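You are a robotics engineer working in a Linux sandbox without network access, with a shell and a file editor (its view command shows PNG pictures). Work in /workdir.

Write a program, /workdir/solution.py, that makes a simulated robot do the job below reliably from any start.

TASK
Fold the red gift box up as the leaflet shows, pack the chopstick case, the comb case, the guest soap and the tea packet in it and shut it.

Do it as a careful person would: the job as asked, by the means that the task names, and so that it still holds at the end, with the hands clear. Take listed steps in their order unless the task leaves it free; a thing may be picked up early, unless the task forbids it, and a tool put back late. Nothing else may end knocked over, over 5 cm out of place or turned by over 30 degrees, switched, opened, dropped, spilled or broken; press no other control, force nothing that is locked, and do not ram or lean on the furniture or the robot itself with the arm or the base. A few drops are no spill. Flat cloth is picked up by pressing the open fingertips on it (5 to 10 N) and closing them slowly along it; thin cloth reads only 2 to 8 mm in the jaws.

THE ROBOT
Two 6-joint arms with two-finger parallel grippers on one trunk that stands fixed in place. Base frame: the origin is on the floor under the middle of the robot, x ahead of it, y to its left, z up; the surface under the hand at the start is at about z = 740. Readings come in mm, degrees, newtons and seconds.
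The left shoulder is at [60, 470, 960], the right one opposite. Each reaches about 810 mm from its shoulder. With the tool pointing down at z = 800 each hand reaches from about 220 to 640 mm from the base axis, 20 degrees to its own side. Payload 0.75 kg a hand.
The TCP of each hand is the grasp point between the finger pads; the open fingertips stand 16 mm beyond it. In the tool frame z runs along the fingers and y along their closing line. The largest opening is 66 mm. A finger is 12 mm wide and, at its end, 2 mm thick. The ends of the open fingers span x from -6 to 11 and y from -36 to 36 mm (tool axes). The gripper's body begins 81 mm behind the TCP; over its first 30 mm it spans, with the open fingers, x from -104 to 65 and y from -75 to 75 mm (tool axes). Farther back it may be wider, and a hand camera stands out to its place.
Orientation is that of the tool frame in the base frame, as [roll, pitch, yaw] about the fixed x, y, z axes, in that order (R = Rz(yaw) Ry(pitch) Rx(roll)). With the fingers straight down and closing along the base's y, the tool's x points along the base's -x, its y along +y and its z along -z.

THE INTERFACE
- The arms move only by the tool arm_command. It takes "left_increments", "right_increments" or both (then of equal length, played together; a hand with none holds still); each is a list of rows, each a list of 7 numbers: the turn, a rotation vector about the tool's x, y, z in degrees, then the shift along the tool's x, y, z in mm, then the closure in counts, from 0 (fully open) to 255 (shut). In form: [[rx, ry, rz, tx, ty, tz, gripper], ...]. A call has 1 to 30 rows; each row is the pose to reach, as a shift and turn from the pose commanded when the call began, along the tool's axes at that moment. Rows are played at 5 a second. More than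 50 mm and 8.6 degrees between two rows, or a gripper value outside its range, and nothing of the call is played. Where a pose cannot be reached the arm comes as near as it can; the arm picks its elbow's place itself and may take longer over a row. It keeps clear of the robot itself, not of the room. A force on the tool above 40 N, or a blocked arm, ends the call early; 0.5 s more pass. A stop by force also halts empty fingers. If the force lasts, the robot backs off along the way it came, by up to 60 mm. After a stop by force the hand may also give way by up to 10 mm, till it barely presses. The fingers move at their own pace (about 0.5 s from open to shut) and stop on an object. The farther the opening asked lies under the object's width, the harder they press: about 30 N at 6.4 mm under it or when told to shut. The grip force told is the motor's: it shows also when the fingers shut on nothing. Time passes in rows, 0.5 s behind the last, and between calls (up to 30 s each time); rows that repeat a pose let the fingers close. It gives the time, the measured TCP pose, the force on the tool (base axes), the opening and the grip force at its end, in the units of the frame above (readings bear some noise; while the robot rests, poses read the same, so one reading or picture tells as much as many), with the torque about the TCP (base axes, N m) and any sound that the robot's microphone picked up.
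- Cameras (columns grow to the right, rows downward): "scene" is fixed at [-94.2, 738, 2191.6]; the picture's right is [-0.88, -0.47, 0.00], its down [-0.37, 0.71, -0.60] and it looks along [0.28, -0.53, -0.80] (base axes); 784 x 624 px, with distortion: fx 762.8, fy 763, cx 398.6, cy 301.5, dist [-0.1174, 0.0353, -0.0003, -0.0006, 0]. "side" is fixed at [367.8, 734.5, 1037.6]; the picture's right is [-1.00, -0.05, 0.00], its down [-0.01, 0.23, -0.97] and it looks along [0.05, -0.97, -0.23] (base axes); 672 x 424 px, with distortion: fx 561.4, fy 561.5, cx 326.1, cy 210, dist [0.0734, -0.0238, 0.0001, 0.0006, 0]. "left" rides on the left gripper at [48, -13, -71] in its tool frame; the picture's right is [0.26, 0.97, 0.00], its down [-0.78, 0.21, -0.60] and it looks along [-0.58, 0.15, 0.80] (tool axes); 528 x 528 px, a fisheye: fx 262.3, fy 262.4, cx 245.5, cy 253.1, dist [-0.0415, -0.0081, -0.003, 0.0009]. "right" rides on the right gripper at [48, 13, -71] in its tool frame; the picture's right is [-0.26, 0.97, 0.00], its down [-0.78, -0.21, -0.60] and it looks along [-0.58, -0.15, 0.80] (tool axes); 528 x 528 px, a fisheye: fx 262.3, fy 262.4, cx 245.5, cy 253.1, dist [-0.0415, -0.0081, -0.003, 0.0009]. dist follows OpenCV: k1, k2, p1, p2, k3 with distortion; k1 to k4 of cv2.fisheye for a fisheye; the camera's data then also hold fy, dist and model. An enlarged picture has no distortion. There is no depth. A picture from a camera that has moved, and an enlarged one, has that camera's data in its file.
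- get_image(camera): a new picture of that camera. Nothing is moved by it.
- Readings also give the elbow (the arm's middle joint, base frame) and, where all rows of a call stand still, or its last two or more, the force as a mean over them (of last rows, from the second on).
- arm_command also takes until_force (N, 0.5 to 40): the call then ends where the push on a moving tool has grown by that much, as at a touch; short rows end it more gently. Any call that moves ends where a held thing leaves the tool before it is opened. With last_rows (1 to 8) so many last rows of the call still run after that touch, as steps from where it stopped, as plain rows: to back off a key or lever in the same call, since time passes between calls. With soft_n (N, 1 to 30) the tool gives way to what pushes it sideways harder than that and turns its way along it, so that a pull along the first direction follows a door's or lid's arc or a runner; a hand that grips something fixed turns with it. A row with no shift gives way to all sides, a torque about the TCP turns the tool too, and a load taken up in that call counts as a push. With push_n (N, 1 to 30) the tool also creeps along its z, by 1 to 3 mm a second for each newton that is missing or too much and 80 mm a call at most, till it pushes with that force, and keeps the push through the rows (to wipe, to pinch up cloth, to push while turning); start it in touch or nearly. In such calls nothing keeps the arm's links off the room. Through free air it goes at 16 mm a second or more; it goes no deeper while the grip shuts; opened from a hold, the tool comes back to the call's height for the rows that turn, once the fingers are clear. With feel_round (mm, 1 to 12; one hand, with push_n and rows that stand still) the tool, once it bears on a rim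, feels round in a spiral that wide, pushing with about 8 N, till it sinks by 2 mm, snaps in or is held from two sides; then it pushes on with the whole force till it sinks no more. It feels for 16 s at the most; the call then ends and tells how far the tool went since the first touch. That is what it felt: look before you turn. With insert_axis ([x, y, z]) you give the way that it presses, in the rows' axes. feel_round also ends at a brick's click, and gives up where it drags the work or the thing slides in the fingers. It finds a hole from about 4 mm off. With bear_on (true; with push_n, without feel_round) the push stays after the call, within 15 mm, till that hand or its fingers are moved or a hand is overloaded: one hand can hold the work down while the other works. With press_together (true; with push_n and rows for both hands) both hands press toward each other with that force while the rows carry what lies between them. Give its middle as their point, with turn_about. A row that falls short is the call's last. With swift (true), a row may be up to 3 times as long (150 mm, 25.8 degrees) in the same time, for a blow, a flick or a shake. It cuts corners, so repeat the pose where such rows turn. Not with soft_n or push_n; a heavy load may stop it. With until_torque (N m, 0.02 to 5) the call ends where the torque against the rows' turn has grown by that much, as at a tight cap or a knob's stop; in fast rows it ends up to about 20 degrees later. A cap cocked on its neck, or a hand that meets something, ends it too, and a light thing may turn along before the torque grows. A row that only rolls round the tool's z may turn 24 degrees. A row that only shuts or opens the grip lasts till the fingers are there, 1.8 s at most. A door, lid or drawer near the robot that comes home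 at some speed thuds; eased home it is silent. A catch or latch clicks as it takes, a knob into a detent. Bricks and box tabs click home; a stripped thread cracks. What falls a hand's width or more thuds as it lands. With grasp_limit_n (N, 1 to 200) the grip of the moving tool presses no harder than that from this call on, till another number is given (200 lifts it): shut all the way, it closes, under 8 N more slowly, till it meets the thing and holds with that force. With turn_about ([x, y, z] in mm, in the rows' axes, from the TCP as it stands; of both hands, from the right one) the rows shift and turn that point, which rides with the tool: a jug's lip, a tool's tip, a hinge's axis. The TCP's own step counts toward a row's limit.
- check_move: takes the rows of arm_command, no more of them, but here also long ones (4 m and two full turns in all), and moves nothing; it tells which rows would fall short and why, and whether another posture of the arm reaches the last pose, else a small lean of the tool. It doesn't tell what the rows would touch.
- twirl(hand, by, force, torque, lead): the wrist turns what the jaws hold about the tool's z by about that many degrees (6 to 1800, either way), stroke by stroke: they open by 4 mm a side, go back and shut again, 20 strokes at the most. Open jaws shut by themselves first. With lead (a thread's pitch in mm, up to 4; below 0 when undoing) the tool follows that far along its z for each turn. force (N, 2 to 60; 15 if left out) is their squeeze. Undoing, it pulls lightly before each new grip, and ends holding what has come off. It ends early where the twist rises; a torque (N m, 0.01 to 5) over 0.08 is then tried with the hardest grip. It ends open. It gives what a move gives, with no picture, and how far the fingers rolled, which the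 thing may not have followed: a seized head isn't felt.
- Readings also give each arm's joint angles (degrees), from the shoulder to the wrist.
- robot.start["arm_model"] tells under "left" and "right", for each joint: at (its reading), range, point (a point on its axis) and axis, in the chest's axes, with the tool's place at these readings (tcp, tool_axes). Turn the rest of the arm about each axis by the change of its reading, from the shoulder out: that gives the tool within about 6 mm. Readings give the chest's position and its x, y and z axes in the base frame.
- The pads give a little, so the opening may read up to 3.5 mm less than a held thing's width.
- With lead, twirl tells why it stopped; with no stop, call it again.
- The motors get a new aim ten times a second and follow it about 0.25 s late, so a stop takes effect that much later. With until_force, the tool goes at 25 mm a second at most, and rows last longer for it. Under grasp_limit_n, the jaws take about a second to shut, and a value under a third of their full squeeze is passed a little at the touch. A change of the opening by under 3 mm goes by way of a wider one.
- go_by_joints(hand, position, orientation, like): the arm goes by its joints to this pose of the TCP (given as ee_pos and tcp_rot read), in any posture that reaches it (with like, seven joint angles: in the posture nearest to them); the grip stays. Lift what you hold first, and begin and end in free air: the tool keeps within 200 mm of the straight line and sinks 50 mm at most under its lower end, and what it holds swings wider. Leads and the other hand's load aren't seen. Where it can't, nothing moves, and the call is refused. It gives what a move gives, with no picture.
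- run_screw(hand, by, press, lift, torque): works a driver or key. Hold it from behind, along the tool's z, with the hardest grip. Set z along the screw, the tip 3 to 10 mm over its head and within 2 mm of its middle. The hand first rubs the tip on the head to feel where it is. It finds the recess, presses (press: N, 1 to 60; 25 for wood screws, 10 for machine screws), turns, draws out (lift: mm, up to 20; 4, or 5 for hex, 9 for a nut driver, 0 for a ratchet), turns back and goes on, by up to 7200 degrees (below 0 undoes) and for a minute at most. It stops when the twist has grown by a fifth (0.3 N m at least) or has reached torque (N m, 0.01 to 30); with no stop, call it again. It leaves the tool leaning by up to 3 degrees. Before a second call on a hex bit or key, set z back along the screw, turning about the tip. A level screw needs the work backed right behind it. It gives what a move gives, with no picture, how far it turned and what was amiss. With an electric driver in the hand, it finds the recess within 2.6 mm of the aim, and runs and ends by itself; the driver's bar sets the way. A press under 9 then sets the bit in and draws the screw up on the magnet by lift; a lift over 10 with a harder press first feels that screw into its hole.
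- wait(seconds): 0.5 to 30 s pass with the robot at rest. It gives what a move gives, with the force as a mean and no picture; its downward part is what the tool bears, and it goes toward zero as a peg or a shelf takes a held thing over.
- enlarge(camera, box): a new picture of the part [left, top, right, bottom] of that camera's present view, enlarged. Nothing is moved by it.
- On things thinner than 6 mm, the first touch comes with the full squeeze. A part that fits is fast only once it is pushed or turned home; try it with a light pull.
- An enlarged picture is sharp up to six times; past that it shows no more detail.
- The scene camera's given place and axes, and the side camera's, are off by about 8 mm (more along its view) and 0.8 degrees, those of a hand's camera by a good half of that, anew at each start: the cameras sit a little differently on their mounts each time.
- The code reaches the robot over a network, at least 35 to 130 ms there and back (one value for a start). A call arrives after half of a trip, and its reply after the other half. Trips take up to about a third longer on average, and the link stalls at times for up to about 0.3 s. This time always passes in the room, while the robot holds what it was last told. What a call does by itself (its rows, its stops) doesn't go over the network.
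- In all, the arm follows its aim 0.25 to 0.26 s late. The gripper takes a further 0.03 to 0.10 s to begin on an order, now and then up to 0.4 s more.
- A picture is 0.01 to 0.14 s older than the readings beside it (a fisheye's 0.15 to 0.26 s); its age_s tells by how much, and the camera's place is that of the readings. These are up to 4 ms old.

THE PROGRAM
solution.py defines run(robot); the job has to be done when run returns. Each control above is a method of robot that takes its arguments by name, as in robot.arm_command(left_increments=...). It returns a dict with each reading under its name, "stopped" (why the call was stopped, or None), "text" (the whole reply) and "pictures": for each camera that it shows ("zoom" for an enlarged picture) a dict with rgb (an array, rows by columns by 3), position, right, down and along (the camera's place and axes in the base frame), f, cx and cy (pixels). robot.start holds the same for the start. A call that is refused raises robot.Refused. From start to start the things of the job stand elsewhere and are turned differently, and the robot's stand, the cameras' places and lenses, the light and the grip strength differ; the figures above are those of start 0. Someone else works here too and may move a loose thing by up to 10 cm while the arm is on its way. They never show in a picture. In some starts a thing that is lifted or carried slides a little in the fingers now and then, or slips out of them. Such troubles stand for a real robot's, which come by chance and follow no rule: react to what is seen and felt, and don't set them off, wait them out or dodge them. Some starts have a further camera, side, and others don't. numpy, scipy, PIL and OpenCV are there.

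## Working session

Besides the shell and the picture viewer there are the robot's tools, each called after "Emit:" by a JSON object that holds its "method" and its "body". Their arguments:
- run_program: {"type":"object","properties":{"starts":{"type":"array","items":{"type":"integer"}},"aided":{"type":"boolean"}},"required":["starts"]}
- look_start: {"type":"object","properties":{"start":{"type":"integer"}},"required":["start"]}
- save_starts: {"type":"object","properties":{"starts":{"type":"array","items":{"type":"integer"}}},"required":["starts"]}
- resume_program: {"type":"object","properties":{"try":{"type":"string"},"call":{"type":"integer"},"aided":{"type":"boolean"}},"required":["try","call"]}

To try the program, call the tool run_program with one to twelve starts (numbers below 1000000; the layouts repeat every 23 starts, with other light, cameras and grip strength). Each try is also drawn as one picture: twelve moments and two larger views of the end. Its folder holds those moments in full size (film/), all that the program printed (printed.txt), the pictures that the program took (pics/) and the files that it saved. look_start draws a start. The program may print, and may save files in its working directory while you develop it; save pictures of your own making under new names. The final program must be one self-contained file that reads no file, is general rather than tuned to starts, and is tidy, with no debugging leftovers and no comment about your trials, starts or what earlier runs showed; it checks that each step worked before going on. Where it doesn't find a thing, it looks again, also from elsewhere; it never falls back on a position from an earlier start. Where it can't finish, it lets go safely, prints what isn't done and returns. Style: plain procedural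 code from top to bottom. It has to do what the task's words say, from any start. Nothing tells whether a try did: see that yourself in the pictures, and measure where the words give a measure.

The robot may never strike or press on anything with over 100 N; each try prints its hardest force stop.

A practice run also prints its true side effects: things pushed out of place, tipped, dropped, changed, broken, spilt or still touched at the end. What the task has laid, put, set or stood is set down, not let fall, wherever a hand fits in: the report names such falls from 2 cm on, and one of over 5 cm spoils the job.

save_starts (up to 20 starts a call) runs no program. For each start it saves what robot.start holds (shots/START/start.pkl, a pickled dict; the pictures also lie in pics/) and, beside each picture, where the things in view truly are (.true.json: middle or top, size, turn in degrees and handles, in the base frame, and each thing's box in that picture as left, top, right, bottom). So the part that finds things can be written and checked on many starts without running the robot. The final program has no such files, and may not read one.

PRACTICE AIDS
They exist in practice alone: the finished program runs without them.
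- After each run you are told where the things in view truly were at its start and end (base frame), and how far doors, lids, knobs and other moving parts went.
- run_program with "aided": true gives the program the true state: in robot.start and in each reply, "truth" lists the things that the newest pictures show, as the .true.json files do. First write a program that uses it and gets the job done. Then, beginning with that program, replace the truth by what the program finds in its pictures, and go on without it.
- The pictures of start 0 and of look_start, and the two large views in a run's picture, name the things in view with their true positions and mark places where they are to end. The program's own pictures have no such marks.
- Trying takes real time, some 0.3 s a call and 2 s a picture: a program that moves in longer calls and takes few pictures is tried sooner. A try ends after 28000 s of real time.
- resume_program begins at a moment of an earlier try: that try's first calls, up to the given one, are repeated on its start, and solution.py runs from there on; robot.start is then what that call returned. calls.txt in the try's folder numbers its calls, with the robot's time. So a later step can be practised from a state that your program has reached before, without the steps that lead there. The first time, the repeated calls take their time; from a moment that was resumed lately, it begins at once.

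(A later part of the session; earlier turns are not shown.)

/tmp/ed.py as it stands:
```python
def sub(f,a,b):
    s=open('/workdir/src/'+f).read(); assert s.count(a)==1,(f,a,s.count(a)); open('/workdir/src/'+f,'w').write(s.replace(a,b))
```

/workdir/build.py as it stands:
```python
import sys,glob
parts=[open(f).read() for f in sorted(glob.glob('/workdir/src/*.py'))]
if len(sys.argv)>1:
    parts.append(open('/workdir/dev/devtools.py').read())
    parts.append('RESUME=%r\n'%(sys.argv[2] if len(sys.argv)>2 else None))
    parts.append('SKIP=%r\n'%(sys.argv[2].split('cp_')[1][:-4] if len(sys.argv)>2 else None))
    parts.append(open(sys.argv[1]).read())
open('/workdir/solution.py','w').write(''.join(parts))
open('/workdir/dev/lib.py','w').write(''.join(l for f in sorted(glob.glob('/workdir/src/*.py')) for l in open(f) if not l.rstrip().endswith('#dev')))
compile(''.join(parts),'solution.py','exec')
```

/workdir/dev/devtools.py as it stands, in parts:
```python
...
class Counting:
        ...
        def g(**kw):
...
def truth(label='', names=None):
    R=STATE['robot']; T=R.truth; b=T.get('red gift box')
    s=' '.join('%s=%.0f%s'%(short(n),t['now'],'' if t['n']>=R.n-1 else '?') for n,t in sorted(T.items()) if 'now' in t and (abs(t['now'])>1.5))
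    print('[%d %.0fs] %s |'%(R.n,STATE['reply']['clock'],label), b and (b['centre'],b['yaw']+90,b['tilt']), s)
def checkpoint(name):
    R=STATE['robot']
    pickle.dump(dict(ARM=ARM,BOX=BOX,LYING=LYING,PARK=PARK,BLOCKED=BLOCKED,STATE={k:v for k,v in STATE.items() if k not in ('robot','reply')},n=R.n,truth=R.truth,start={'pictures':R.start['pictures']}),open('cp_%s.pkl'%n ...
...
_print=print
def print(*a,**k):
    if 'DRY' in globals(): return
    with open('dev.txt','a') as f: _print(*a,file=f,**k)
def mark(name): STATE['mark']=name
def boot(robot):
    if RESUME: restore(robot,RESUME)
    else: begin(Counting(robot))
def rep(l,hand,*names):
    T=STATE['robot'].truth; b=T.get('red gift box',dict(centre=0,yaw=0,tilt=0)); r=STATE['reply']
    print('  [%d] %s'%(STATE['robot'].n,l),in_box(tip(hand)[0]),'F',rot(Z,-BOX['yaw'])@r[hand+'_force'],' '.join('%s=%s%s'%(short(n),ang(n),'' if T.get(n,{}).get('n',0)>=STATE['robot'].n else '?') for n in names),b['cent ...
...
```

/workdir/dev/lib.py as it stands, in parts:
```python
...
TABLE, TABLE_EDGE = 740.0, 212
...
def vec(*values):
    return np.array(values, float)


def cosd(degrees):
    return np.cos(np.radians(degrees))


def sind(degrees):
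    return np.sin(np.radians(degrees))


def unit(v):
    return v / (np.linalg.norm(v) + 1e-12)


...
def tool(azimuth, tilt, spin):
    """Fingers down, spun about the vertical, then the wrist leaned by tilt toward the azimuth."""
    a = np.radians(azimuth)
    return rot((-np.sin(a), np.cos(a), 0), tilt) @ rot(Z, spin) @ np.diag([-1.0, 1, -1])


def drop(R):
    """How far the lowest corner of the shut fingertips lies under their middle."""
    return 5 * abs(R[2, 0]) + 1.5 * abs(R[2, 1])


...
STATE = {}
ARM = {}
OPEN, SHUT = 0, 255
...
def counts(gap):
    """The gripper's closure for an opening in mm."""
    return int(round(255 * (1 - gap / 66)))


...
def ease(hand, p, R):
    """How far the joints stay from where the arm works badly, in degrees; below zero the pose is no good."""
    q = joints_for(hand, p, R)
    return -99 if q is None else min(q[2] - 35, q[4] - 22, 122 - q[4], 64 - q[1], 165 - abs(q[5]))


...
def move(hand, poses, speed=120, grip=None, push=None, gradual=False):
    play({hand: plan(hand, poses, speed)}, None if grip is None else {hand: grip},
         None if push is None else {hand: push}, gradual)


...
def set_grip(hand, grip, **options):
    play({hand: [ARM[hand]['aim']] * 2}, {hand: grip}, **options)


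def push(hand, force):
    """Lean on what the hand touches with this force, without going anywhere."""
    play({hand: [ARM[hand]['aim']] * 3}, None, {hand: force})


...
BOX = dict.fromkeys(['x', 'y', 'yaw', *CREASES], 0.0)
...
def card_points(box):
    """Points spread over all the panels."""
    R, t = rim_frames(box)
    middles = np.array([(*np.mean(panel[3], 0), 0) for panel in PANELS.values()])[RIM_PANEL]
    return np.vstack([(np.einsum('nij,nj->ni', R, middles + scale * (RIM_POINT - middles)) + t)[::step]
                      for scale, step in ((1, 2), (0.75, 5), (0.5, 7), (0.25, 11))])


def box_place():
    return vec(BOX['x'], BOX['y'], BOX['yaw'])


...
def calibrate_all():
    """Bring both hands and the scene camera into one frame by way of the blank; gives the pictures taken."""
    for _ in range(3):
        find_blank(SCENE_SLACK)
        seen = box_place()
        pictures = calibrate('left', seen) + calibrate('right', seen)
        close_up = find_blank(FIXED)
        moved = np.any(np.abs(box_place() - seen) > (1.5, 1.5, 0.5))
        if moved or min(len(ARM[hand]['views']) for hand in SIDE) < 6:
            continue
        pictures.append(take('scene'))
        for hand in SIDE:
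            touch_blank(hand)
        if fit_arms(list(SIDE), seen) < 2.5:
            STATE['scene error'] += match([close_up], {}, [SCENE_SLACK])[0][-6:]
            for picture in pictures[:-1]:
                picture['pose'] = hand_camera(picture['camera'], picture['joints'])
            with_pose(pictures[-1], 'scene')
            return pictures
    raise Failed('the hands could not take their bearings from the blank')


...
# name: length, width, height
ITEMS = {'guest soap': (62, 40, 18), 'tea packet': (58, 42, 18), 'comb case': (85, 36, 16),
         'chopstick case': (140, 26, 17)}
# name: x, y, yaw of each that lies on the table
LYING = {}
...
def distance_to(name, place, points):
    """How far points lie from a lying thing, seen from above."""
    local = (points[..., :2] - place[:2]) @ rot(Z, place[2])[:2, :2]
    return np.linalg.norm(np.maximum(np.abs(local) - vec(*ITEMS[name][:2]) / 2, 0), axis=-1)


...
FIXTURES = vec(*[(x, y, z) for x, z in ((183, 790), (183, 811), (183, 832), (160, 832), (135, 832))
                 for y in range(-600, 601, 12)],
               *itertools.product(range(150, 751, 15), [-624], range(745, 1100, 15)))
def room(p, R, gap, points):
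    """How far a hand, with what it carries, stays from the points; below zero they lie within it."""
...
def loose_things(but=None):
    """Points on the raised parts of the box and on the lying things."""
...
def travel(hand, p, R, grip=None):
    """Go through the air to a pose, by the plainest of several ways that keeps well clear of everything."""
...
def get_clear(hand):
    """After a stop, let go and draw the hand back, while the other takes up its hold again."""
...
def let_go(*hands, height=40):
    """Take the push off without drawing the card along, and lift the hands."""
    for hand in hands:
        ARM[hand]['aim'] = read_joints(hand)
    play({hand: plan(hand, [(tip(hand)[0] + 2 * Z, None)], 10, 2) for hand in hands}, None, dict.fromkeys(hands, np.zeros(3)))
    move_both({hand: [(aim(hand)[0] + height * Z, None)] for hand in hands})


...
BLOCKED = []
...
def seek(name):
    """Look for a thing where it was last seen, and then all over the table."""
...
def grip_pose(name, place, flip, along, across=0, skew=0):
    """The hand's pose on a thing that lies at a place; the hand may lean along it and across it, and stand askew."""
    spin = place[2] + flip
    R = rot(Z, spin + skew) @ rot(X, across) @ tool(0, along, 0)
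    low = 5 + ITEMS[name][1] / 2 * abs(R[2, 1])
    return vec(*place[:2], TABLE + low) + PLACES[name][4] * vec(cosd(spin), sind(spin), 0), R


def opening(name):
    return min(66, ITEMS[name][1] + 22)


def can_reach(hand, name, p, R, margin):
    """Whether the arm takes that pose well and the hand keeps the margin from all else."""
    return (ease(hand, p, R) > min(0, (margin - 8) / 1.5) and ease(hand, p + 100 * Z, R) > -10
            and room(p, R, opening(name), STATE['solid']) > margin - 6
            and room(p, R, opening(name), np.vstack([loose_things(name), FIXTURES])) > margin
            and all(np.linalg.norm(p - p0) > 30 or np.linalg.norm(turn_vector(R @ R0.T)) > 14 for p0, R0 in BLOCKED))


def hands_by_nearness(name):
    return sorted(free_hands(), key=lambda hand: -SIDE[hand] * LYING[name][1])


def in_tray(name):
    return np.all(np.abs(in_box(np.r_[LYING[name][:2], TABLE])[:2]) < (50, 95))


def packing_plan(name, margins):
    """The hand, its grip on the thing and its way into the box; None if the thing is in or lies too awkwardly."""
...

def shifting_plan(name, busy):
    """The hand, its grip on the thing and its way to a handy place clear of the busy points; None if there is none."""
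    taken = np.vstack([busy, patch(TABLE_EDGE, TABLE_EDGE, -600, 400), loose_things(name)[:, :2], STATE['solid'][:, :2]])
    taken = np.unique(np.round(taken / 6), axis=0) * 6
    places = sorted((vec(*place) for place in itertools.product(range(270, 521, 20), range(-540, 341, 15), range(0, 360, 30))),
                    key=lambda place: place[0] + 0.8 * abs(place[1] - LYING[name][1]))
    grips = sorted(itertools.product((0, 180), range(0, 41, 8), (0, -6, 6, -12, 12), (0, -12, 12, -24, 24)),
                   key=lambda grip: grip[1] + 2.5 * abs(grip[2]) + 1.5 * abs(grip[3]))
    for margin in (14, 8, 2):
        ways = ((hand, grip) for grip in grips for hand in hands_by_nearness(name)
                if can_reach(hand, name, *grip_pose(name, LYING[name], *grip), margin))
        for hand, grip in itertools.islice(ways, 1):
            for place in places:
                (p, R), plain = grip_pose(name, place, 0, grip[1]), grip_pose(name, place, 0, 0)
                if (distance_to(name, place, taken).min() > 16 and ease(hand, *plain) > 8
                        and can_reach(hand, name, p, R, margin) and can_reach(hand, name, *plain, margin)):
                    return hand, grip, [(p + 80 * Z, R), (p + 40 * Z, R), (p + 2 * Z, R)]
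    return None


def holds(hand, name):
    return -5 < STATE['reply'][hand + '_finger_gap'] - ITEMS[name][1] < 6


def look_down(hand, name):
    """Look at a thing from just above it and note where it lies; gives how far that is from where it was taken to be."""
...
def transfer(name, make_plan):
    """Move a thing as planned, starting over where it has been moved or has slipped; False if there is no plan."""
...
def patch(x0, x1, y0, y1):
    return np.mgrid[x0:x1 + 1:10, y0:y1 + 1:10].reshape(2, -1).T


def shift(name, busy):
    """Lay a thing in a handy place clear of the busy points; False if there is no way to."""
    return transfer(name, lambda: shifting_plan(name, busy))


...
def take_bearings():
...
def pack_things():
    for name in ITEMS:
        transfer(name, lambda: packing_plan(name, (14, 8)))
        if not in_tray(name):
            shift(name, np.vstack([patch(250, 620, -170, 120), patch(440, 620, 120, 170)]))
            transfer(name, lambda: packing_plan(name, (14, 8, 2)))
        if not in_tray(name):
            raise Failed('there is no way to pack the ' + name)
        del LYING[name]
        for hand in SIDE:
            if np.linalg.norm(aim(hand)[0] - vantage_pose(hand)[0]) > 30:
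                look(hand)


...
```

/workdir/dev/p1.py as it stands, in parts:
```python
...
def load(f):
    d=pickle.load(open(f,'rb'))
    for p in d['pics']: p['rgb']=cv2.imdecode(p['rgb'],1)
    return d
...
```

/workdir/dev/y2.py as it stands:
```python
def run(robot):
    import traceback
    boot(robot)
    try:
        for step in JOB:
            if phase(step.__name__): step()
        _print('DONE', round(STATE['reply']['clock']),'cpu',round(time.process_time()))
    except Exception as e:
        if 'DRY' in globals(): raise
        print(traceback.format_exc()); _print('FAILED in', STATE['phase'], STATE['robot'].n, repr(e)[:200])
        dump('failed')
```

```bash
cd /workdir && cp -r src src_077 && python3 - <<'EOF'
exec(open('/tmp/ed.py').read())
sub('i_pack.py','''def can_reach(hand, name, p, R, margin):
    """Whether the arm takes that pose well and the hand keeps the margin from all else."""
    return (ease(hand, p, R) > min(0, (margin - 8) / 1.5) and ease(hand, p + 100 * Z, R) > -10
            and room(p, R, opening(name), STATE['solid']) > margin - 6
            and room(p, R, opening(name), np.vstack([loose_things(name), FIXTURES])) > margin
''','''def can_reach(hand, name, p, R, margin, shut=False):
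    """Whether the arm takes that pose well and the hand keeps the margin from all else."""
    gap = 0 if shut else opening(name)
    return (ease(hand, p, R) > min(0, (margin - 8) / 1.5) and ease(hand, p + 100 * Z, R) > -10
            and room(p, R, gap, STATE['solid']) > margin - 6
            and room(p, R, gap, np.vstack([loose_things(name), FIXTURES])) > margin
''')
sub('i_pack.py','''def shifting_plan(name, busy):
    """The hand, its grip on the thing and its way to a handy place clear of the busy points; None if there is none."""
    taken = np.vstack([busy, patch(TABLE_EDGE, TABLE_EDGE, -600, 400), loose_things(name)[:, :2], STATE['solid'][:, :2]])
    taken = np.unique(np.round(taken / 6), axis=0) * 6
''','''def taken_points(name, busy):
    """Points of the table that a thing is to keep off."""
    taken = np.vstack([busy, patch(TABLE_EDGE, TABLE_EDGE, -600, 400), loose_things(name)[:, :2], STATE['solid'][:, :2]])
    return np.unique(np.round(taken / 6), axis=0) * 6


def shifting_plan(name, busy):
    """The hand, its grip on the thing and its way to a handy place clear of the busy points; None if there is none."""
    taken = taken_points(name, busy)
''')
sub('i_pack.py','''def holds(hand, name):''','''def top_of(name, R):
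    """Where the shut fingertips rest on a lying thing."""
    return vec(*LYING[name][:2], TABLE + ITEMS[name][2] + drop(R))


def dragging_plan(name):
    """The hand, its axes and the step by which it can draw a thing into the open; None if there is none."""
    taken = taken_points(name, FIXTURES[:, :2])

    def clearance(step):
        return distance_to(name, LYING[name] + step, taken).min()

    steps = [length * vec(cosd(angle), sind(angle), 0) for length in (40, 70) for angle in range(0, 360, 30)]
    steps = [step for step in steps if min(clearance(share * step) for share in (0.3, 0.6, 1)) > min(10, clearance(0 * step))]
    steps.sort(key=lambda step: 0.5 * abs(LYING[name][0] + step[0] - 380) - min(80, clearance(step)))
    leans = [tool(azimuth, tilt, spin) for tilt in (10, 25, 40) for spin in (0, -45, 45, -90, 90) for azimuth in range(0, 360, 45)]
    for margin, step, hand, R in itertools.product((14, 6), steps[:4], hands_by_nearness(name), leans):
        if all(can_reach(hand, name, top_of(name, R) + share * step, R, margin, shut=True) for share in (0, 0.5, 1)):
            return hand, R, step
    return None


def holds(hand, name):''')
s=open('/workdir/src/i_pack.py').read()
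s+='''

def drag(name):
    """Draw a thing that no grip fits on into the open, under the shut fingertips."""
    planned = dragging_plan(name)
    print('  drag', name, LYING[name], planned)  #dev
    if planned is None:
        return
    hand, R, step = planned
    travel(hand, top_of(name, R) + 100 * Z, R, SHUT)
    set_grip(hand, counts(45))
    if look_down(hand, name) > 12:
        return
    top = top_of(name, R)
    try:
        set_grip(hand, SHUT)
        move(hand, [(top, R)], 50)
        push(hand, 9 * (0.5 * unit(step) - Z))
        rep('pressed', hand)  #dev
        move(hand, [(top + step, R)], 40)
        rep('dragged', hand)  #dev
        let_go(hand, height=80)
    except Stopped as stop:
        print('trouble with the %s: %s' % (name, stop))
        BLOCKED.append((top, R))
        get_clear(hand)
    seek(name)
'''
open('/workdir/src/i_pack.py','w').write(s)
sub('m_main.py','''        if not in_tray(name):
            shift(name, np.vstack([patch(250, 620, -170, 120), patch(440, 620, 120, 170)]))
            transfer(name, lambda: packing_plan(name, (14, 8, 2)))
''','''        for _ in range(3):
            if in_tray(name):
                break
            if not shift(name, np.vstack([patch(250, 620, -170, 120), patch(440, 620, 120, 170)])):
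                drag(name)
            transfer(name, lambda: packing_plan(name, (14, 8, 2)))
''')
EOF
cat > dev/t_drag.py <<'EOF'
def run(robot):
    import traceback
    boot(robot)
    try:
        mark('t'); STATE['phase']='t'
        take_bearings()
        busy=card_points(BOX)[:,:2]
        global dragging_plan
        real=dragging_plan
        names=sorted((n for n in LYING if LYING[n][1]<-150), key=lambda n: LYING[n][1])[:2]
        for name in names:
            others=taken_points(name,busy)
            x=max((330,380,430,480), key=lambda x: min(60,distance_to(name,vec(x,-540,0),others).min())+x/1000)
            def put():
                pl=shifting_plan(name,busy)
                if pl is None: return None
                p,R=grip_pose(name,vec(x,-520,0),0,pl[1][1])
                return pl[0],pl[1],[(p+80*Z,R),(p+40*Z,R),(p+2*Z,R)]
            if not transfer(name,put): _print(name,'not put'); continue
            dragging_plan=lambda n: ('right',tool(90,25,-90),vec(0,-578-LYING[n][1]-(42-ITEMS[n][1])/3,0))
            drag(name); dragging_plan=real
            T=lambda: (STATE['robot'].truth[name]['centre'],STATE['robot'].truth[name]['yaw'])
            _print(name,'by wall',LYING[name],T())
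            for k in range(3):
                if shift(name,busy): _print('  shifted',LYING[name],T()); break
                drag(name); _print('  dragged',LYING[name],T())
        _print('DONE', round(STATE['reply']['clock']))
    except Exception as e:
        if 'DRY' in globals(): raise
        _print(traceback.format_exc())
EOF
python3 build.py dev/t_drag.py && cat > /tmp/off.py <<'EOF'
import sys,pickle,time
sys.path.insert(0,'/workdir/dev')
from lib import *
import lib
np.set_printoptions(precision=1,suppress=True)
d=pickle.load(open('/workdir/runs/076_start161/cp_pack_things.pkl','rb'))
ARM.update(d['ARM']);BOX.update(d['BOX']);LYING.update(d['LYING']);STATE.update(d['STATE'])
print(LYING, box_place())
busy=np.vstack([patch(250, 620, -170, 120), patch(440, 620, 120, 170)])
print('put ease',[ease('right',vec(x,-560,760),tool(90,25,s)) for x in (330,480) for s in (-90,90)])
for name,pl in [('tea packet',(435,-573,-1)),('tea packet',(300,-590,10)),('guest soap',(560,-580,170)),('chopstick case',(400,-595,0)),('comb case',(630,-560,20))]:
    old=LYING[name]; LYING[name]=vec(*pl)
    t=time.time(); s=shifting_plan(name,busy); t1=time.time(); g=dragging_plan(name); t2=time.time()
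    print(name,pl,s and s[:2],'%.1fs'%(t1-t),g and (g[0],g[1][:,2],g[1][:,1],g[2]),'%.1fs'%(t2-t1))
    if g:
        LYING[name]=LYING[name]+g[2]; p=packing_plan(name,(14,8,2)); s=shifting_plan(name,busy); print('   then',p and p[:2],s and s[:2])
    LYING[name]=old
EOF
python3 /tmp/off.py; nproc
```

```text
{'guest soap': array([434., 209., 179.]), 'tea packet': array([ 555., -477.,    4.]), 'comb case': array([ 443., -464.,  165.]), 'chopstick case': array([310.5, 196. ,  30. ])} [349.7 -25.9  -0.2]
put ease [np.float64(12.974926407095907), np.float64(12.977411528441543), np.float64(26.79449153278317), np.float64(26.797199538112473)]
tea packet (435, -573, -1) ('right', (0, 24, -12, 24)) 1.0s ('right', array([-0. , -0.4, -0.9]), array([-0. ,  0.9, -0.4]), array([-60.6,  35. ,   0. ])) 0.1s
   then ('right', (0, 0, -8)) ('right', (0, 0, -6, 0))
tea packet (300, -590, 10) ('right', (0, 40, -12, 12)) 1.4s ('right', array([-0. , -0.6, -0.8]), array([-0. ,  0.8, -0.6]), array([60.6, 35. ,  0. ])) 0.1s
   then ('right', (0, 8, -8)) ('right', (0, 8, -12, 0))
guest soap (560, -580, 170) ('right', (0, 32, 6, -24)) 0.6s ('right', array([-0. , -0.4, -0.9]), array([-1.,  0., -0.]), array([-60.6,  35. ,   0. ])) 0.1s
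   then ('right', (0, 8, 8)) ('right', (0, 8, 6, -12))
chopstick case (400, -595, 0) None 0.8s ('right', array([-0. , -0.6, -0.8]), array([-0. ,  0.8, -0.6]), array([-20. ,  34.6,   0. ])) 0.1s
   then None ('right', (0, 24, -12, 12))
comb case (630, -560, 20) ('right', (0, 0, -6, 0)) 0.4s ('right', array([ 0.5, -0.5, -0.8]), array([0.9, 0.1, 0.5]), array([-70.,   0.,   0.])) 0.1s
   then ('right', (0, 0, -8)) ('right', (0, 0, -12, 0))
2
```

```bash
cd /workdir && python3 - <<'EOF'
exec(open('/tmp/ed.py').read())
sub('i_pack.py','''    travel(hand, top_of(name, R) + 100 * Z, R, SHUT)
    set_grip(hand, counts(45))
''','''    travel(hand, top_of(name, R) + 100 * Z, R, OPEN)
''')
EOF
sed -i "s/tool(90,25,-90)/tool(90,25,90)/" dev/t_drag.py && python3 build.py dev/t_drag.py && python3 - <<'EOF'
import glob,json
for s in range(23):
    fs=glob.glob('/workdir/shots/%d/**/*scene*.true.json'%s,recursive=True)
    if not fs: continue
    T=json.load(open(fs[0])); T=T if isinstance(T,list) else T.get('things',T)
    print(s,s+184,[(t['name'][:4],t['centre'][:2]) for t in T if t['name'] in('guest soap','tea packet','comb case','chopstick case') and t['centre'][1]<-150])
EOF
```

```text
0 184 [('comb', [441.0, -465.0]), ('tea ', [553.0, -480.0])]
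1 185 [('comb', [572.0, -459.0]), ('tea ', [559.0, -361.0])]
2 186 [('comb', [300.0, -528.0]), ('tea ', [413.0, -440.0])]
3 187 [('comb', [422.0, -419.0]), ('tea ', [587.0, -398.0])]
4 188 [('comb', [298.0, -530.0]), ('tea ', [474.0, -404.0])]
5 189 [('comb', [296.0, -409.0]), ('tea ', [441.0, -380.0])]
6 190 [('comb', [463.0, -514.0]), ('tea ', [552.0, -351.0])]
7 191 [('comb', [282.0, -401.0]), ('tea ', [459.0, -384.0])]
8 192 [('comb', [362.0, -393.0]), ('tea ', [682.0, -351.0])]
9 193 [('comb', [309.0, -510.0]), ('tea ', [552.0, -375.0])]
10 194 [('comb', [400.0, -446.0]), ('tea ', [592.0, -260.0])]
11 195 [('comb', [331.0, -492.0]), ('tea ', [572.0, -325.0])]
12 196 [('comb', [529.0, -472.0]), ('tea ', [389.0, -413.0])]
13 197 [('comb', [496.0, -406.0]), ('tea ', [288.0, -428.0])]
14 198 [('comb', [288.0, -518.0]), ('tea ', [578.0, -415.0])]
15 199 [('comb', [396.0, -340.0]), ('tea ', [587.0, -325.0])]
16 200 [('comb', [437.0, -411.0]), ('tea ', [473.0, -508.0])]
17 201 [('comb', [341.0, -398.0]), ('tea ', [544.0, -312.0])]
18 202 [('comb', [558.0, -391.0]), ('tea ', [335.0, -456.0])]
19 203 [('comb', [558.0, -307.0]), ('tea ', [585.0, -427.0])]
20 204 [('comb', [435.0, -442.0]), ('tea ', [589.0, -301.0])]
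21 205 [('comb', [308.0, -419.0]), ('tea ', [590.0, -396.0])]
22 206 [('comb', [590.0, -310.0]), ('tea ', [350.0, -512.0])]
```

Emit:
{"method": "run_program", "body": {"starts": [1,13,22], "aided": true}}

```text
start 1: the program ran to its end; ended at 263 s after 175 calls; force stops 0; side effects: none; picture: runs/078_start1/film.png
truly, at the start (base frame, mm): red gift box middle [371.0, -160.0, 741.0], turned -95.0 degrees; chopstick case middle [406.0, 178.0, 748.0], turned -20.0 degrees; red gift box inside top [375.0, -160.0, 742.0], turned -95.0 degrees; comb case middle [572.0, -459.0, 748.0], turned -76.0 degrees; guest soap middle [341.0, 293.0, 749.0], turned 175.0 degrees; tea packet middle [559.0, -361.0, 749.0], turned 176.0 degrees; red gift box left inner wall middle [388.0, 30.0, 741.0], turned to 0.0 degrees (shut 90.0, open 0.0); red gift box left wall top middle [385.0, 0.0, 741.0], turned to 0.0 degrees (shut 90.0, open 0.0); red gift box left outer wall middle [382.0, -31.0, 741.0], turned to 0.0 degrees (shut 90.0, open 0.0); red gift box right inner wall middle [355.0, -350.0, 741.0], turned to 0.0 degrees (shut 90.0, open 0.0); red gift box left front ear middle [299.0, -30.0, 741.0], turned to -0.0 degrees (shut 90.0, open 0.0); red gift box right wall top middle [358.0, -320.0, 741.0], turned to 0.0 degrees (shut 90.0, open 0.0); red gift box right outer wall middle [360.0, -289.0, 741.0], turned to 0.0 degrees (shut 90.0, open 0.0); red gift box right back ear middle [443.0, -290.0, 741.0], turned to 0.0 degrees (shut 90.0, open 0.0); red gift box left back ear middle [464.0, -45.0, 741.0], turned to 0.0 degrees (shut 90.0, open 0.0); red gift box right front ear middle [278.0, -276.0, 741.0], turned to -0.0 degrees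 (shut 90.0, open 0.0)
truly, at the end (base frame, mm): red gift box middle [374.0, -161.0, 741.0], turned -95.0 degrees; chopstick case middle [406.0, 178.0, 748.0], turned -20.0 degrees; red gift box inside top [378.0, -161.0, 742.0], turned -95.0 degrees; comb case middle [345.0, -541.0, 748.0], turned -153.0 degrees; guest soap middle [341.0, 293.0, 749.0], turned 175.0 degrees; tea packet middle [344.0, -450.0, 749.0], turned -156.0 degrees; red gift box right inner wall middle [358.0, -350.0, 741.0], turned to -0.0 degrees (shut 90.0, open 0.0); red gift box right wall top middle [360.0, -320.0, 741.0], turned to -0.0 degrees (shut 90.0, open 0.0); red gift box right outer wall middle [363.0, -290.0, 741.0], turned to 0.0 degrees (shut 90.0, open 0.0); red gift box right back ear middle [446.0, -290.0, 741.0], turned to 0.0 degrees (shut 90.0, open 0.0); red gift box right front ear middle [281.0, -276.0, 741.0], turned to 0.0 degrees (shut 90.0, open 0.0); red gift box right lid wing middle [533.0, -289.0, 741.0], turned to 0.0 degrees (shut 90.0, open 0.0); knurled post middle [325.0, 345.0, 780.0], turned 90.0 degrees; knurled post middle [415.0, 345.0, 780.0], turned 90.0 degrees; numeral rail middle [300.0, 540.0, 758.0], turned -90.0 degrees; red gift box back wall middle [459.0, -168.0, 741.0], turned to -0.0 degrees (shut 90.0, open 0.0)
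truly, parts that move: red gift box left inner wall turns from 90 (shut) to 0 (open) degrees: 0 at the start, 0 to 0 on the way, -0 at the end; red gift box left wall top turns from 90 (shut) to 0 (open) degrees: 0 at the start, 0 to 0 on the way, -0 at the end; red gift box left outer wall turns from 90 (shut) to 0 (open) degrees: 0 at the start, 0 to 0.2 on the way, 0.1 at the end; red gift box right inner wall turns from 90 (shut) to 0 (open) degrees: 0 at the start, 0 to 0 on the way, -0 at the end; red gift box left front ear turns from 90 (shut) to 0 (open) degrees: -0 at the start, -0 to -0 on the way, 0 at the end; red gift box right wall top turns from 90 (shut) to 0 (open) degrees: 0 at the start, 0 to 0 on the way, -0 at the end; red gift box right outer wall turns from 90 (shut) to 0 (open) degrees: 0 at the start, 0 to 0 on the way, 0 at the end; red gift box right back ear turns from 90 (shut) to 0 (open) degrees: 0 at the start, 0 to 0 on the way, 0 at the end
comb case by wall [ 433. -581.    0.] ([428.0, -580.0, 748.0], 180.0)
  shifted [ 349.  -540.5   26.5] ([345.0, -541.0, 748.0], -153.0)
tea packet by wall [ 481. -566.    0.] ([477.0, -565.0, 749.0], 179.0)
  shifted [ 347.5 -450.    24. ] ([344.0, -450.0, 749.0], -156.0)
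DONE 263

start 13: the program ran to its end; ended at 283 s after 179 calls; force stops 0; side effects: none; picture: runs/078_start13/film.png
truly, at the start (base frame, mm): red gift box middle [344.0, -84.0, 741.0], turned -98.0 degrees; chopstick case middle [555.0, 127.0, 748.0], turned -126.0 degrees; red gift box inside top [348.0, -85.0, 742.0], turned -98.0 degrees; comb case middle [496.0, -406.0, 748.0], turned 89.0 degrees; guest soap middle [390.0, 191.0, 749.0], turned -110.0 degrees; tea packet middle [288.0, -428.0, 749.0], turned 141.0 degrees; red gift box right inner wall middle [316.0, -273.0, 741.0], turned to 0.0 degrees (shut 90.0, open 0.0); red gift box right back ear middle [408.0, -218.0, 741.0], turned to 0.0 degrees (shut 90.0, open 0.0); red gift box right wall top middle [321.0, -243.0, 741.0], turned to 0.0 degrees (shut 90.0, open 0.0); red gift box left front ear middle [279.0, 49.0, 741.0], turned to -0.0 degrees (shut 90.0, open 0.0); red gift box right outer wall middle [325.0, -213.0, 741.0], turned to 0.0 degrees (shut 90.0, open 0.0); red gift box right lid wing middle [495.0, -221.0, 741.0], turned to 0.0 degrees (shut 90.0, open 0.0); red gift box front wall middle [260.0, -72.0, 741.0], turned to 0.0 degrees (shut 90.0, open 0.0); red gift box left outer wall middle [362.0, 44.0, 741.0], turned to 0.0 degrees (shut 90.0, open 0.0); red gift box left wall top middle [366.0, 74.0, 741.0], turned to 0.0 degrees (shut 90.0, open 0.0); red gift box left inner wall middle [371.0, 104.0, 741.0], turned to 0.0 degrees (shut 90.0, open 0.0)
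truly, at the end (base frame, mm): red gift box middle [348.0, -84.0, 741.0], turned -98.0 degrees; chopstick case middle [555.0, 127.0, 748.0], turned -126.0 degrees; red gift box inside top [352.0, -85.0, 742.0], turned -98.0 degrees; comb case middle [366.0, -471.0, 748.0], turned -177.0 degrees; guest soap middle [390.0, 191.0, 749.0], turned -110.0 degrees; tea packet middle [367.0, -541.0, 749.0], turned -155.0 degrees; red gift box right inner wall middle [321.0, -273.0, 741.0], turned to -0.0 degrees (shut 90.0, open 0.0); red gift box right wall top middle [325.0, -243.0, 741.0], turned to -0.0 degrees (shut 90.0, open 0.0); two numeral middle [335.0, 783.0, 780.0], turned -90.0 degrees; red gift box right back ear middle [413.0, -218.0, 741.0], turned to 0.0 degrees (shut 90.0, open 0.0); red gift box right outer wall middle [330.0, -212.0, 741.0], turned to 0.0 degrees (shut 90.0, open 0.0); seven numeral middle [335.0, 727.0, 780.0], turned -90.0 degrees; red gift box right lid wing middle [500.0, -221.0, 741.0], turned to 0.0 degrees (shut 90.0, open 0.0); yuan sign middle [415.0, 783.0, 780.0], turned -90.0 degrees; nine numeral middle [415.0, 727.0, 780.0], turned -90.0 degrees; red gift box right front ear middle [248.0, -194.0, 741.0], turned to 0.0 degrees (shut 90.0, open 0.0)
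truly, parts that move: red gift box right inner wall turns from 90 (shut) to 0 (open) degrees: 0 at the start, 0 to 0 on the way, -0 at the end; red gift box right back ear turns from 90 (shut) to 0 (open) degrees: 0 at the start, 0 to 0 on the way, 0 at the end; red gift box right wall top turns from 90 (shut) to 0 (open) degrees: 0 at the start, 0 to 0 on the way, -0 at the end; red gift box left front ear turns from 90 (shut) to 0 (open) degrees: -0 at the start, -0 to -0 on the way, 0 at the end; red gift box right outer wall turns from 90 (shut) to 0 (open) degrees: 0 at the start, 0 to 0 on the way, 0 at the end; red gift box right lid wing turns from 90 (shut) to 0 (open) degrees: 0 at the start, 0 to 0 on the way, 0 at the end; red gift box front wall turns from 90 (shut) to 0 (open) degrees: 0 at the start, 0 to 0.1 on the way, 0.1 at the end; red gift box left outer wall turns from 90 (shut) to 0 (open) degrees: 0 at the start, 0 to 0.2 on the way, 0.1 at the end
tea packet by wall [ 381.5 -559.     3.5] ([379.0, -561.0, 749.0], -180.0)
  shifted [ 370. -539.   24.] ([367.0, -541.0, 749.0], -155.0)
comb case by wall [ 480. -583.    0.] ([477.0, -584.0, 748.0], 0.0)
  shifted [ 369.5 -468.     3. ] ([366.0, -471.0, 748.0], -177.0)
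DONE 283

start 22: the program ran to its end; ended at 302 s after 191 calls; force stops 0; side effects: none; picture: runs/078_start22/film.png
truly, at the start (base frame, mm): red gift box middle [370.0, -95.0, 741.0], turned -59.0 degrees; chopstick case middle [339.0, 176.0, 748.0], turned 7.0 degrees; red gift box inside top [374.0, -93.0, 742.0], turned -59.0 degrees; comb case middle [590.0, -310.0, 748.0], turned -53.0 degrees; guest soap middle [451.0, 260.0, 749.0], turned -89.0 degrees; tea packet middle [350.0, -512.0, 749.0], turned 3.0 degrees; red gift box left back ear middle [378.0, 53.0, 741.0], turned to 0.0 degrees (shut 90.0, open 0.0); red gift box left outer wall middle [303.0, 16.0, 741.0], turned to 0.0 degrees (shut 90.0, open 0.0); red gift box left wall top middle [287.0, 42.0, 741.0], turned to 0.0 degrees (shut 90.0, open 0.0); red gift box left inner wall middle [272.0, 68.0, 741.0], turned to 0.0 degrees (shut 90.0, open 0.0); red gift box back wall middle [443.0, -52.0, 741.0], turned to -0.0 degrees (shut 90.0, open 0.0); red gift box left lid wing middle [457.0, 90.0, 741.0], turned to 0.0 degrees (shut 90.0, open 0.0); red gift box left front ear middle [236.0, -33.0, 741.0], turned to -0.0 degrees (shut 90.0, open 0.0); red gift box lid middle [514.0, -9.0, 741.0], turned to -0.0 degrees (shut 90.0, open 0.0); red gift box front wall middle [298.0, -139.0, 741.0], turned to 0.0 degrees (shut 90.0, open 0.0); red gift box right front ear middle [363.0, -243.0, 741.0], turned to -0.0 degrees (shut 90.0, open 0.0)
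truly, at the end (base frame, mm): red gift box middle [375.0, -95.0, 741.0], turned -59.0 degrees; chopstick case middle [339.0, 176.0, 748.0], turned 7.0 degrees; red gift box inside top [379.0, -93.0, 742.0], turned -59.0 degrees; comb case middle [369.0, -424.0, 748.0], turned 3.0 degrees; guest soap middle [451.0, 260.0, 749.0], turned -89.0 degrees; tea packet middle [382.0, -544.0, 749.0], turned -159.0 degrees; red gift box right front ear middle [368.0, -244.0, 741.0], turned to 0.0 degrees (shut 90.0, open 0.0); red gift box right inner wall middle [474.0, -258.0, 741.0], turned to -0.0 degrees (shut 90.0, open 0.0); red gift box right wall top middle [458.0, -233.0, 741.0], turned to -0.0 degrees (shut 90.0, open 0.0); red gift box right outer wall middle [442.0, -206.0, 741.0], turned to 0.0 degrees (shut 90.0, open 0.0); knurled post middle [325.0, 345.0, 780.0], turned 90.0 degrees; knurled post middle [415.0, 345.0, 780.0], turned 90.0 degrees; numeral rail middle [300.0, 540.0, 758.0], turned -90.0 degrees; red gift box right back ear middle [510.0, -158.0, 741.0], turned to 0.0 degrees (shut 90.0, open 0.0); red gift box front wall middle [303.0, -139.0, 741.0], turned to 0.1 degrees (shut 90.0, open 0.0); price stand base middle [425.0, 540.0, 751.0], turned -90.0 degrees
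truly, parts that move: red gift box left back ear turns from 90 (shut) to 0 (open) degrees: 0 at the start, 0 to 0 on the way, 0 at the end; red gift box left outer wall turns from 90 (shut) to 0 (open) degrees: 0 at the start, 0 to 0.1 on the way, 0 at the end; red gift box left wall top turns from 90 (shut) to 0 (open) degrees: 0 at the start, 0 to 0 on the way, -0 at the end; red gift box left inner wall turns from 90 (shut) to 0 (open) degrees: 0 at the start, 0 to 0 on the way, -0 at the end; red gift box back wall turns from 90 (shut) to 0 (open) degrees: -0 at the start, -0 to -0 on the way, -0 at the end; red gift box left lid wing turns from 90 (shut) to 0 (open) degrees: 0 at the start, 0 to 0 on the way, 0 at the end; red gift box left front ear turns from 90 (shut) to 0 (open) degrees: -0 at the start, -0 to -0 on the way, 0 at the end; red gift box lid turns from 90 (shut) to 0 (open) degrees: -0 at the start, -0 to -0 on the way, 0 at the end
tea packet by wall [ 430.  -565.5    6. ] ([428.0, -569.0, 749.0], -173.0)
  shifted [ 384. -540.   21.] ([382.0, -544.0, 749.0], -159.0)
comb case by wall [ 480.5 -582.    -1. ] ([480.0, -585.0, 748.0], 179.0)
  shifted [ 370.  -420.5    2.5] ([369.0, -424.0, 748.0], 3.0)
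DONE 302
```

```bash
cd /workdir && cat > dev/t_drag.py <<'EOF'
def run(robot):
    import traceback
    boot(robot)
    try:
        mark('t'); STATE['phase']='t'
        take_bearings()
        checkpoint('t')
        busy=card_points(BOX)[:,:2]
        global dragging_plan
        real=dragging_plan
        name='tea packet'
        T=lambda: (STATE['robot'].truth[name]['centre'],STATE['robot'].truth[name]['yaw'])
        for goal in (vec(400,-545),vec(437,-578)):
            dragging_plan=lambda n: ('right',tool(90,25,90),np.r_[(goal-LYING[n][:2])*1.1,0])
            drag(name); dragging_plan=real
            _print(name,'to wall',LYING[name],T())
        checkpoint('u')
        g=shifting_plan(name,busy); _print('grip',g and g[:2])
        drag(name); _print('  dragged',LYING[name],T())
        _print('  shift',shift(name,busy),LYING[name],T())
        _print('DONE', round(STATE['reply']['clock']))
    except Exception as e:
        if 'DRY' in globals(): raise
        _print(traceback.format_exc())
EOF
python3 build.py dev/t_drag.py && grep -n "drag\|pressed" runs/078_start22/dev.txt | cut -c1-220
```

```text
20:  drag tea packet [ 426.  -522.5    8.5] ('right', array([[-0. , -1. , -0. ],
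24:  [124] pressed [-176.4 -398.4   20.7] F [-0.  -0.2 13.8]  [375.0, -95.0, 741.0] 31.0 0 gap 0.0
26:  [125] dragged [-204.5 -445.1   21.8] F [-3.8  4.   4.9]  [375.0, -95.0, 741.0] 31.0 0 gap 0.0
39:  drag comb case [ 480.5 -521.     0.5] ('right', array([[-0. , -1. , -0. ],
43:  [167] pressed [-127.8 -424.9   18.9] F [-1.9  1.5 14.2]  [375.0, -95.0, 741.0] 31.0 0 gap 0.1
45:  [168] dragged [-158.2 -476.    19.7] F [-2.3  3.3  4.9]  [375.0, -95.0, 741.0] 31.0 0 gap 0.1
```

Emit:
{"method": "run_program", "body": {"starts": [183,16], "aided": true}}

```text
start 183: the program ran to its end; ended at 224 s after 143 calls; force stops 0; side effects: none; picture: runs/079_start183/film.png
truly, at the start (base frame, mm): red gift box middle [370.0, -95.0, 741.0], turned -59.0 degrees; chopstick case middle [339.0, 176.0, 748.0], turned 7.0 degrees; red gift box inside top [374.0, -93.0, 742.0], turned -59.0 degrees; comb case middle [590.0, -310.0, 748.0], turned -53.0 degrees; guest soap middle [451.0, 260.0, 749.0], turned -89.0 degrees; tea packet middle [350.0, -512.0, 749.0], turned 3.0 degrees; red gift box left back ear middle [378.0, 53.0, 741.0], turned to 0.0 degrees (shut 90.0, open 0.0); red gift box left outer wall middle [303.0, 16.0, 741.0], turned to 0.0 degrees (shut 90.0, open 0.0); red gift box left wall top middle [287.0, 42.0, 741.0], turned to 0.0 degrees (shut 90.0, open 0.0); red gift box left inner wall middle [272.0, 68.0, 741.0], turned to 0.0 degrees (shut 90.0, open 0.0); red gift box left lid wing middle [457.0, 90.0, 741.0], turned to 0.0 degrees (shut 90.0, open 0.0); red gift box left front ear middle [236.0, -33.0, 741.0], turned to -0.0 degrees (shut 90.0, open 0.0); red gift box back wall middle [443.0, -52.0, 741.0], turned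 to -0.0 degrees (shut 90.0, open 0.0); red gift box right front ear middle [363.0, -243.0, 741.0], turned to -0.0 degrees (shut 90.0, open 0.0); red gift box lid middle [514.0, -9.0, 741.0], turned to -0.0 degrees (shut 90.0, open 0.0); red gift box right inner wall middle [469.0, -258.0, 741.0], turned to 0.0 degrees (shut 90.0, open 0.0)
truly, at the end (base frame, mm): red gift box middle [375.0, -96.0, 741.0], turned -59.0 degrees; chopstick case middle [339.0, 176.0, 748.0], turned 7.0 degrees; red gift box inside top [378.0, -94.0, 742.0], turned -59.0 degrees; comb case middle [590.0, -310.0, 748.0], turned -53.0 degrees; guest soap middle [451.0, 260.0, 749.0], turned -89.0 degrees; tea packet middle [391.0, -541.0, 749.0], turned 29.0 degrees; knurled post middle [325.0, 345.0, 780.0], turned 90.0 degrees; knurled post middle [415.0, 345.0, 780.0], turned 90.0 degrees; numeral rail middle [300.0, 540.0, 758.0], turned -90.0 degrees; red gift box right inner wall middle [474.0, -259.0, 741.0], turned to -0.0 degrees (shut 90.0, open 0.0); red gift box right front ear middle [368.0, -244.0, 741.0], turned to 0.0 degrees (shut 90.0, open 0.0); price stand base middle [425.0, 540.0, 751.0], turned -90.0 degrees; red gift box right wall top middle [458.0, -233.0, 741.0], turned to -0.0 degrees (shut 90.0, open 0.0); offer board middle [542.0, 360.0, 815.0], turned -90.0 degrees; red gift box right outer wall middle [442.0, -207.0, 741.0], turned to 0.0 degrees (shut 90.0, open 0.0); board holder middle [540.0, 360.0, 748.0], turned -90.0 degrees
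truly, parts that move: red gift box left back ear turns from 90 (shut) to 0 (open) degrees: 0 at the start, 0 to 0 on the way, 0 at the end; red gift box left outer wall turns from 90 (shut) to 0 (open) degrees: 0 at the start, 0 to 0 on the way, 0 at the end; red gift box left wall top turns from 90 (shut) to 0 (open) degrees: 0 at the start, 0 to 0 on the way, 0 at the end; red gift box left inner wall turns from 90 (shut) to 0 (open) degrees: 0 at the start, 0 to 0 on the way, 0 at the end; red gift box left lid wing turns from 90 (shut) to 0 (open) degrees: 0 at the start, 0 to 0 on the way, 0 at the end; red gift box left front ear turns from 90 (shut) to 0 (open) degrees: -0 at the start, -0 to -0 on the way, 0 at the end; red gift box back wall turns from 90 (shut) to 0 (open) degrees: -0 at the start, -0 to -0 on the way, -0 at the end; red gift box right front ear turns from 90 (shut) to 0 (open) degrees: -0 at the start, -0 to -0 on the way, 0 at the end
tea packet to wall [ 408.  -545.5    2. ] ([406.0, -549.0, 749.0], 4.0)
tea packet to wall [ 442. -576.    4.] ([440.0, -580.0, 749.0], 3.0)
grip ('right', (0, 24, -12, 24))
  dragged [ 385.5 -540.     5. ] ([385.0, -544.0, 749.0], 5.0)
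  shift True [ 393.  -537.5   28.5] ([391.0, -541.0, 749.0], 29.0)
DONE 224

start 16: the program ran to its end; ended at 232 s after 145 calls; force stops 0; side effects: none; picture: runs/079_start16/film.png
truly, at the start (base frame, mm): red gift box middle [351.0, -118.0, 741.0], turned -98.0 degrees; chopstick case middle [579.0, 137.0, 748.0], turned -126.0 degrees; red gift box inside top [355.0, -119.0, 742.0], turned -98.0 degrees; comb case middle [437.0, -411.0, 748.0], turned 9.0 degrees; guest soap middle [293.0, 176.0, 749.0], turned 155.0 degrees; tea packet middle [473.0, -508.0, 749.0], turned 62.0 degrees; red gift box left wall top middle [374.0, 40.0, 741.0], turned to 0.0 degrees (shut 90.0, open 0.0); red gift box left inner wall middle [379.0, 70.0, 741.0], turned to 0.0 degrees (shut 90.0, open 0.0); red gift box left outer wall middle [370.0, 10.0, 741.0], turned to 0.0 degrees (shut 90.0, open 0.0); red gift box left front ear middle [287.0, 16.0, 741.0], turned to -0.0 degrees (shut 90.0, open 0.0); red gift box left back ear middle [451.0, -9.0, 741.0], turned to 0.0 degrees (shut 90.0, open 0.0); red gift box front wall middle [268.0, -106.0, 741.0], turned to 0.0 degrees (shut 90.0, open 0.0); red gift box back wall middle [435.0, -131.0, 741.0], turned to -0.0 degrees (shut 90.0, open 0.0); red gift box left lid wing middle [535.0, -30.0, 741.0], turned to 0.0 degrees (shut 90.0, open 0.0); red gift box right inner wall middle [323.0, -307.0, 741.0], turned to 0.0 degrees (shut 90.0, open 0.0); red gift box right wall top middle [327.0, -277.0, 741.0], turned to 0.0 degrees (shut 90.0, open 0.0)
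truly, at the end (base frame, mm): red gift box middle [354.0, -119.0, 741.0], turned -98.0 degrees; chopstick case middle [579.0, 137.0, 748.0], turned -126.0 degrees; red gift box inside top [358.0, -120.0, 742.0], turned -98.0 degrees; comb case middle [437.0, -411.0, 748.0], turned 9.0 degrees; guest soap middle [293.0, 176.0, 749.0], turned 155.0 degrees; tea packet middle [347.0, -525.0, 749.0], turned 0.0 degrees; yuan sign middle [415.0, 783.0, 780.0], turned -90.0 degrees; two numeral middle [335.0, 783.0, 780.0], turned -90.0 degrees; red gift box right inner wall middle [327.0, -308.0, 741.0], turned to -0.0 degrees (shut 90.0, open 0.0); nine numeral middle [415.0, 727.0, 780.0], turned -90.0 degrees; four numeral middle [495.0, 783.0, 780.0], turned -90.0 degrees; seven numeral middle [335.0, 727.0, 780.0], turned -90.0 degrees; numeral holder middle [415.0, 755.0, 748.0], turned -90.0 degrees; one numeral middle [495.0, 727.0, 781.0], turned -90.0 degrees; red gift box right wall top middle [331.0, -278.0, 741.0], turned to -0.0 degrees (shut 90.0, open 0.0); red gift box right back ear middle [418.0, -253.0, 741.0], turned to 0.0 degrees (shut 90.0, open 0.0)
truly, parts that move: red gift box left wall top turns from 90 (shut) to 0 (open) degrees: 0 at the start, 0 to 0 on the way, 0 at the end; red gift box left inner wall turns from 90 (shut) to 0 (open) degrees: 0 at the start, 0 to 0 on the way, 0 at the end; red gift box left outer wall turns from 90 (shut) to 0 (open) degrees: 0 at the start, 0 to 0.2 on the way, 0.1 at the end; red gift box left front ear turns from 90 (shut) to 0 (open) degrees: -0 at the start, -0 to -0 on the way, 0 at the end; red gift box left back ear turns from 90 (shut) to 0 (open) degrees: 0 at the start, 0 to 0 on the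 way, 0 at the end; red gift box front wall turns from 90 (shut) to 0 (open) degrees: 0 at the start, 0 to 0.1 on the way, 0.1 at the end; red gift box back wall turns from 90 (shut) to 0 (open) degrees: -0 at the start, -0 to -0 on the way, 0 at the end; red gift box left lid wing turns from 90 (shut) to 0 (open) degrees: 0 at the start, 0 to 0 on the way, 0 at the end
tea packet to wall [ 404.5 -540.    64. ] ([401.0, -541.0, 749.0], 64.0)
tea packet to wall [ 442.  -577.    65.5] ([439.0, -576.0, 749.0], 64.0)
grip ('right', (0, 16, 0, 0))
  dragged [ 380.5 -540.    61. ] ([377.0, -541.0, 749.0], 62.0)
  shift True [ 350.5 -524.5    0.5] ([347.0, -525.0, 749.0], 0.0)
DONE 232
```

```bash
cd /workdir && python3 build.py dev/y2.py && cp dev/lib.py solution.py && cp dev/lib.py dev/clean_080.py && diff dev/clean_077.py solution.py | grep -c '^[<>]'; grep -c '#dev\|pickle' solution.py; cat > /tmp/off.py <<'EOF'
import sys,pickle,time
sys.path.insert(0,'/workdir/dev')
from lib import *
np.set_printoptions(precision=1,suppress=True)
d=pickle.load(open('/workdir/runs/079_start183/cp_u.pkl','rb')); e=pickle.load(open('/workdir/runs/076_start161/cp_pack_things.pkl','rb'))
ARM.update(d['ARM']);BOX.update(e['BOX']);LYING.update(d['LYING']);STATE.update(d['STATE'])
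del LYING['guest soap']; LYING['chopstick case']=vec(291,209,-30)
busy=np.vstack([patch(250, 620, -170, 120), patch(440, 620, 120, 170)])
name='tea packet'
for pl in [(437,-570,-1),(437,-574,-2),(437,-578,-2),(437,-584,-2)]:
    LYING[name]=vec(*pl)
    s=shifting_plan(name,busy); g=dragging_plan(name)
    print(pl,'grip',s and s[:2],'drag',g and (g[0],g[2]))
    if g:
        LYING[name]=LYING[name]+g[2]; p=packing_plan(name,(14,8,2)); print('   then',p and p[:2])
EOF
timeout 60 python3 /tmp/off.py; awk 'length>135' solution.py | wc -l; sed -n '/^def pack_things/,/^def fold_tuck/p' solution.py
```

```text
68
0
(437, -570, -1) grip ('right', (180, 16, 12, -24)) drag ('right', array([-60.6,  35. ,   0. ]))
   then ('right', (0, 16, -8))
(437, -574, -2) grip ('right', (180, 8, 12, -24)) drag ('right', array([-60.6,  35. ,   0. ]))
   then ('right', (0, 16, -8))
(437, -578, -2) grip ('right', (180, 16, 12, -24)) drag ('right', array([-60.6,  35. ,   0. ]))
   then ('right', (0, 16, -8))
(437, -584, -2) grip ('right', (180, 32, 12, -24)) drag ('right', array([-60.6,  35. ,   0. ]))
   then ('right', (0, 0, -8))
0
def pack_things():
    for name in ITEMS:
        transfer(name, lambda: packing_plan(name, (14, 8)))
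        for _ in range(3):
            if in_tray(name):
                break
            if not shift(name, np.vstack([patch(250, 620, -170, 120), patch(440, 620, 120, 170)])):
                drag(name)
            transfer(name, lambda: packing_plan(name, (14, 8, 2)))
        if not in_tray(name):
            raise Failed('there is no way to pack the ' + name)
        del LYING[name]
        for hand in SIDE:
            if np.linalg.norm(aim(hand)[0] - vantage_pose(hand)[0]) > 30:
                look(hand)


def fold_tuck():
```

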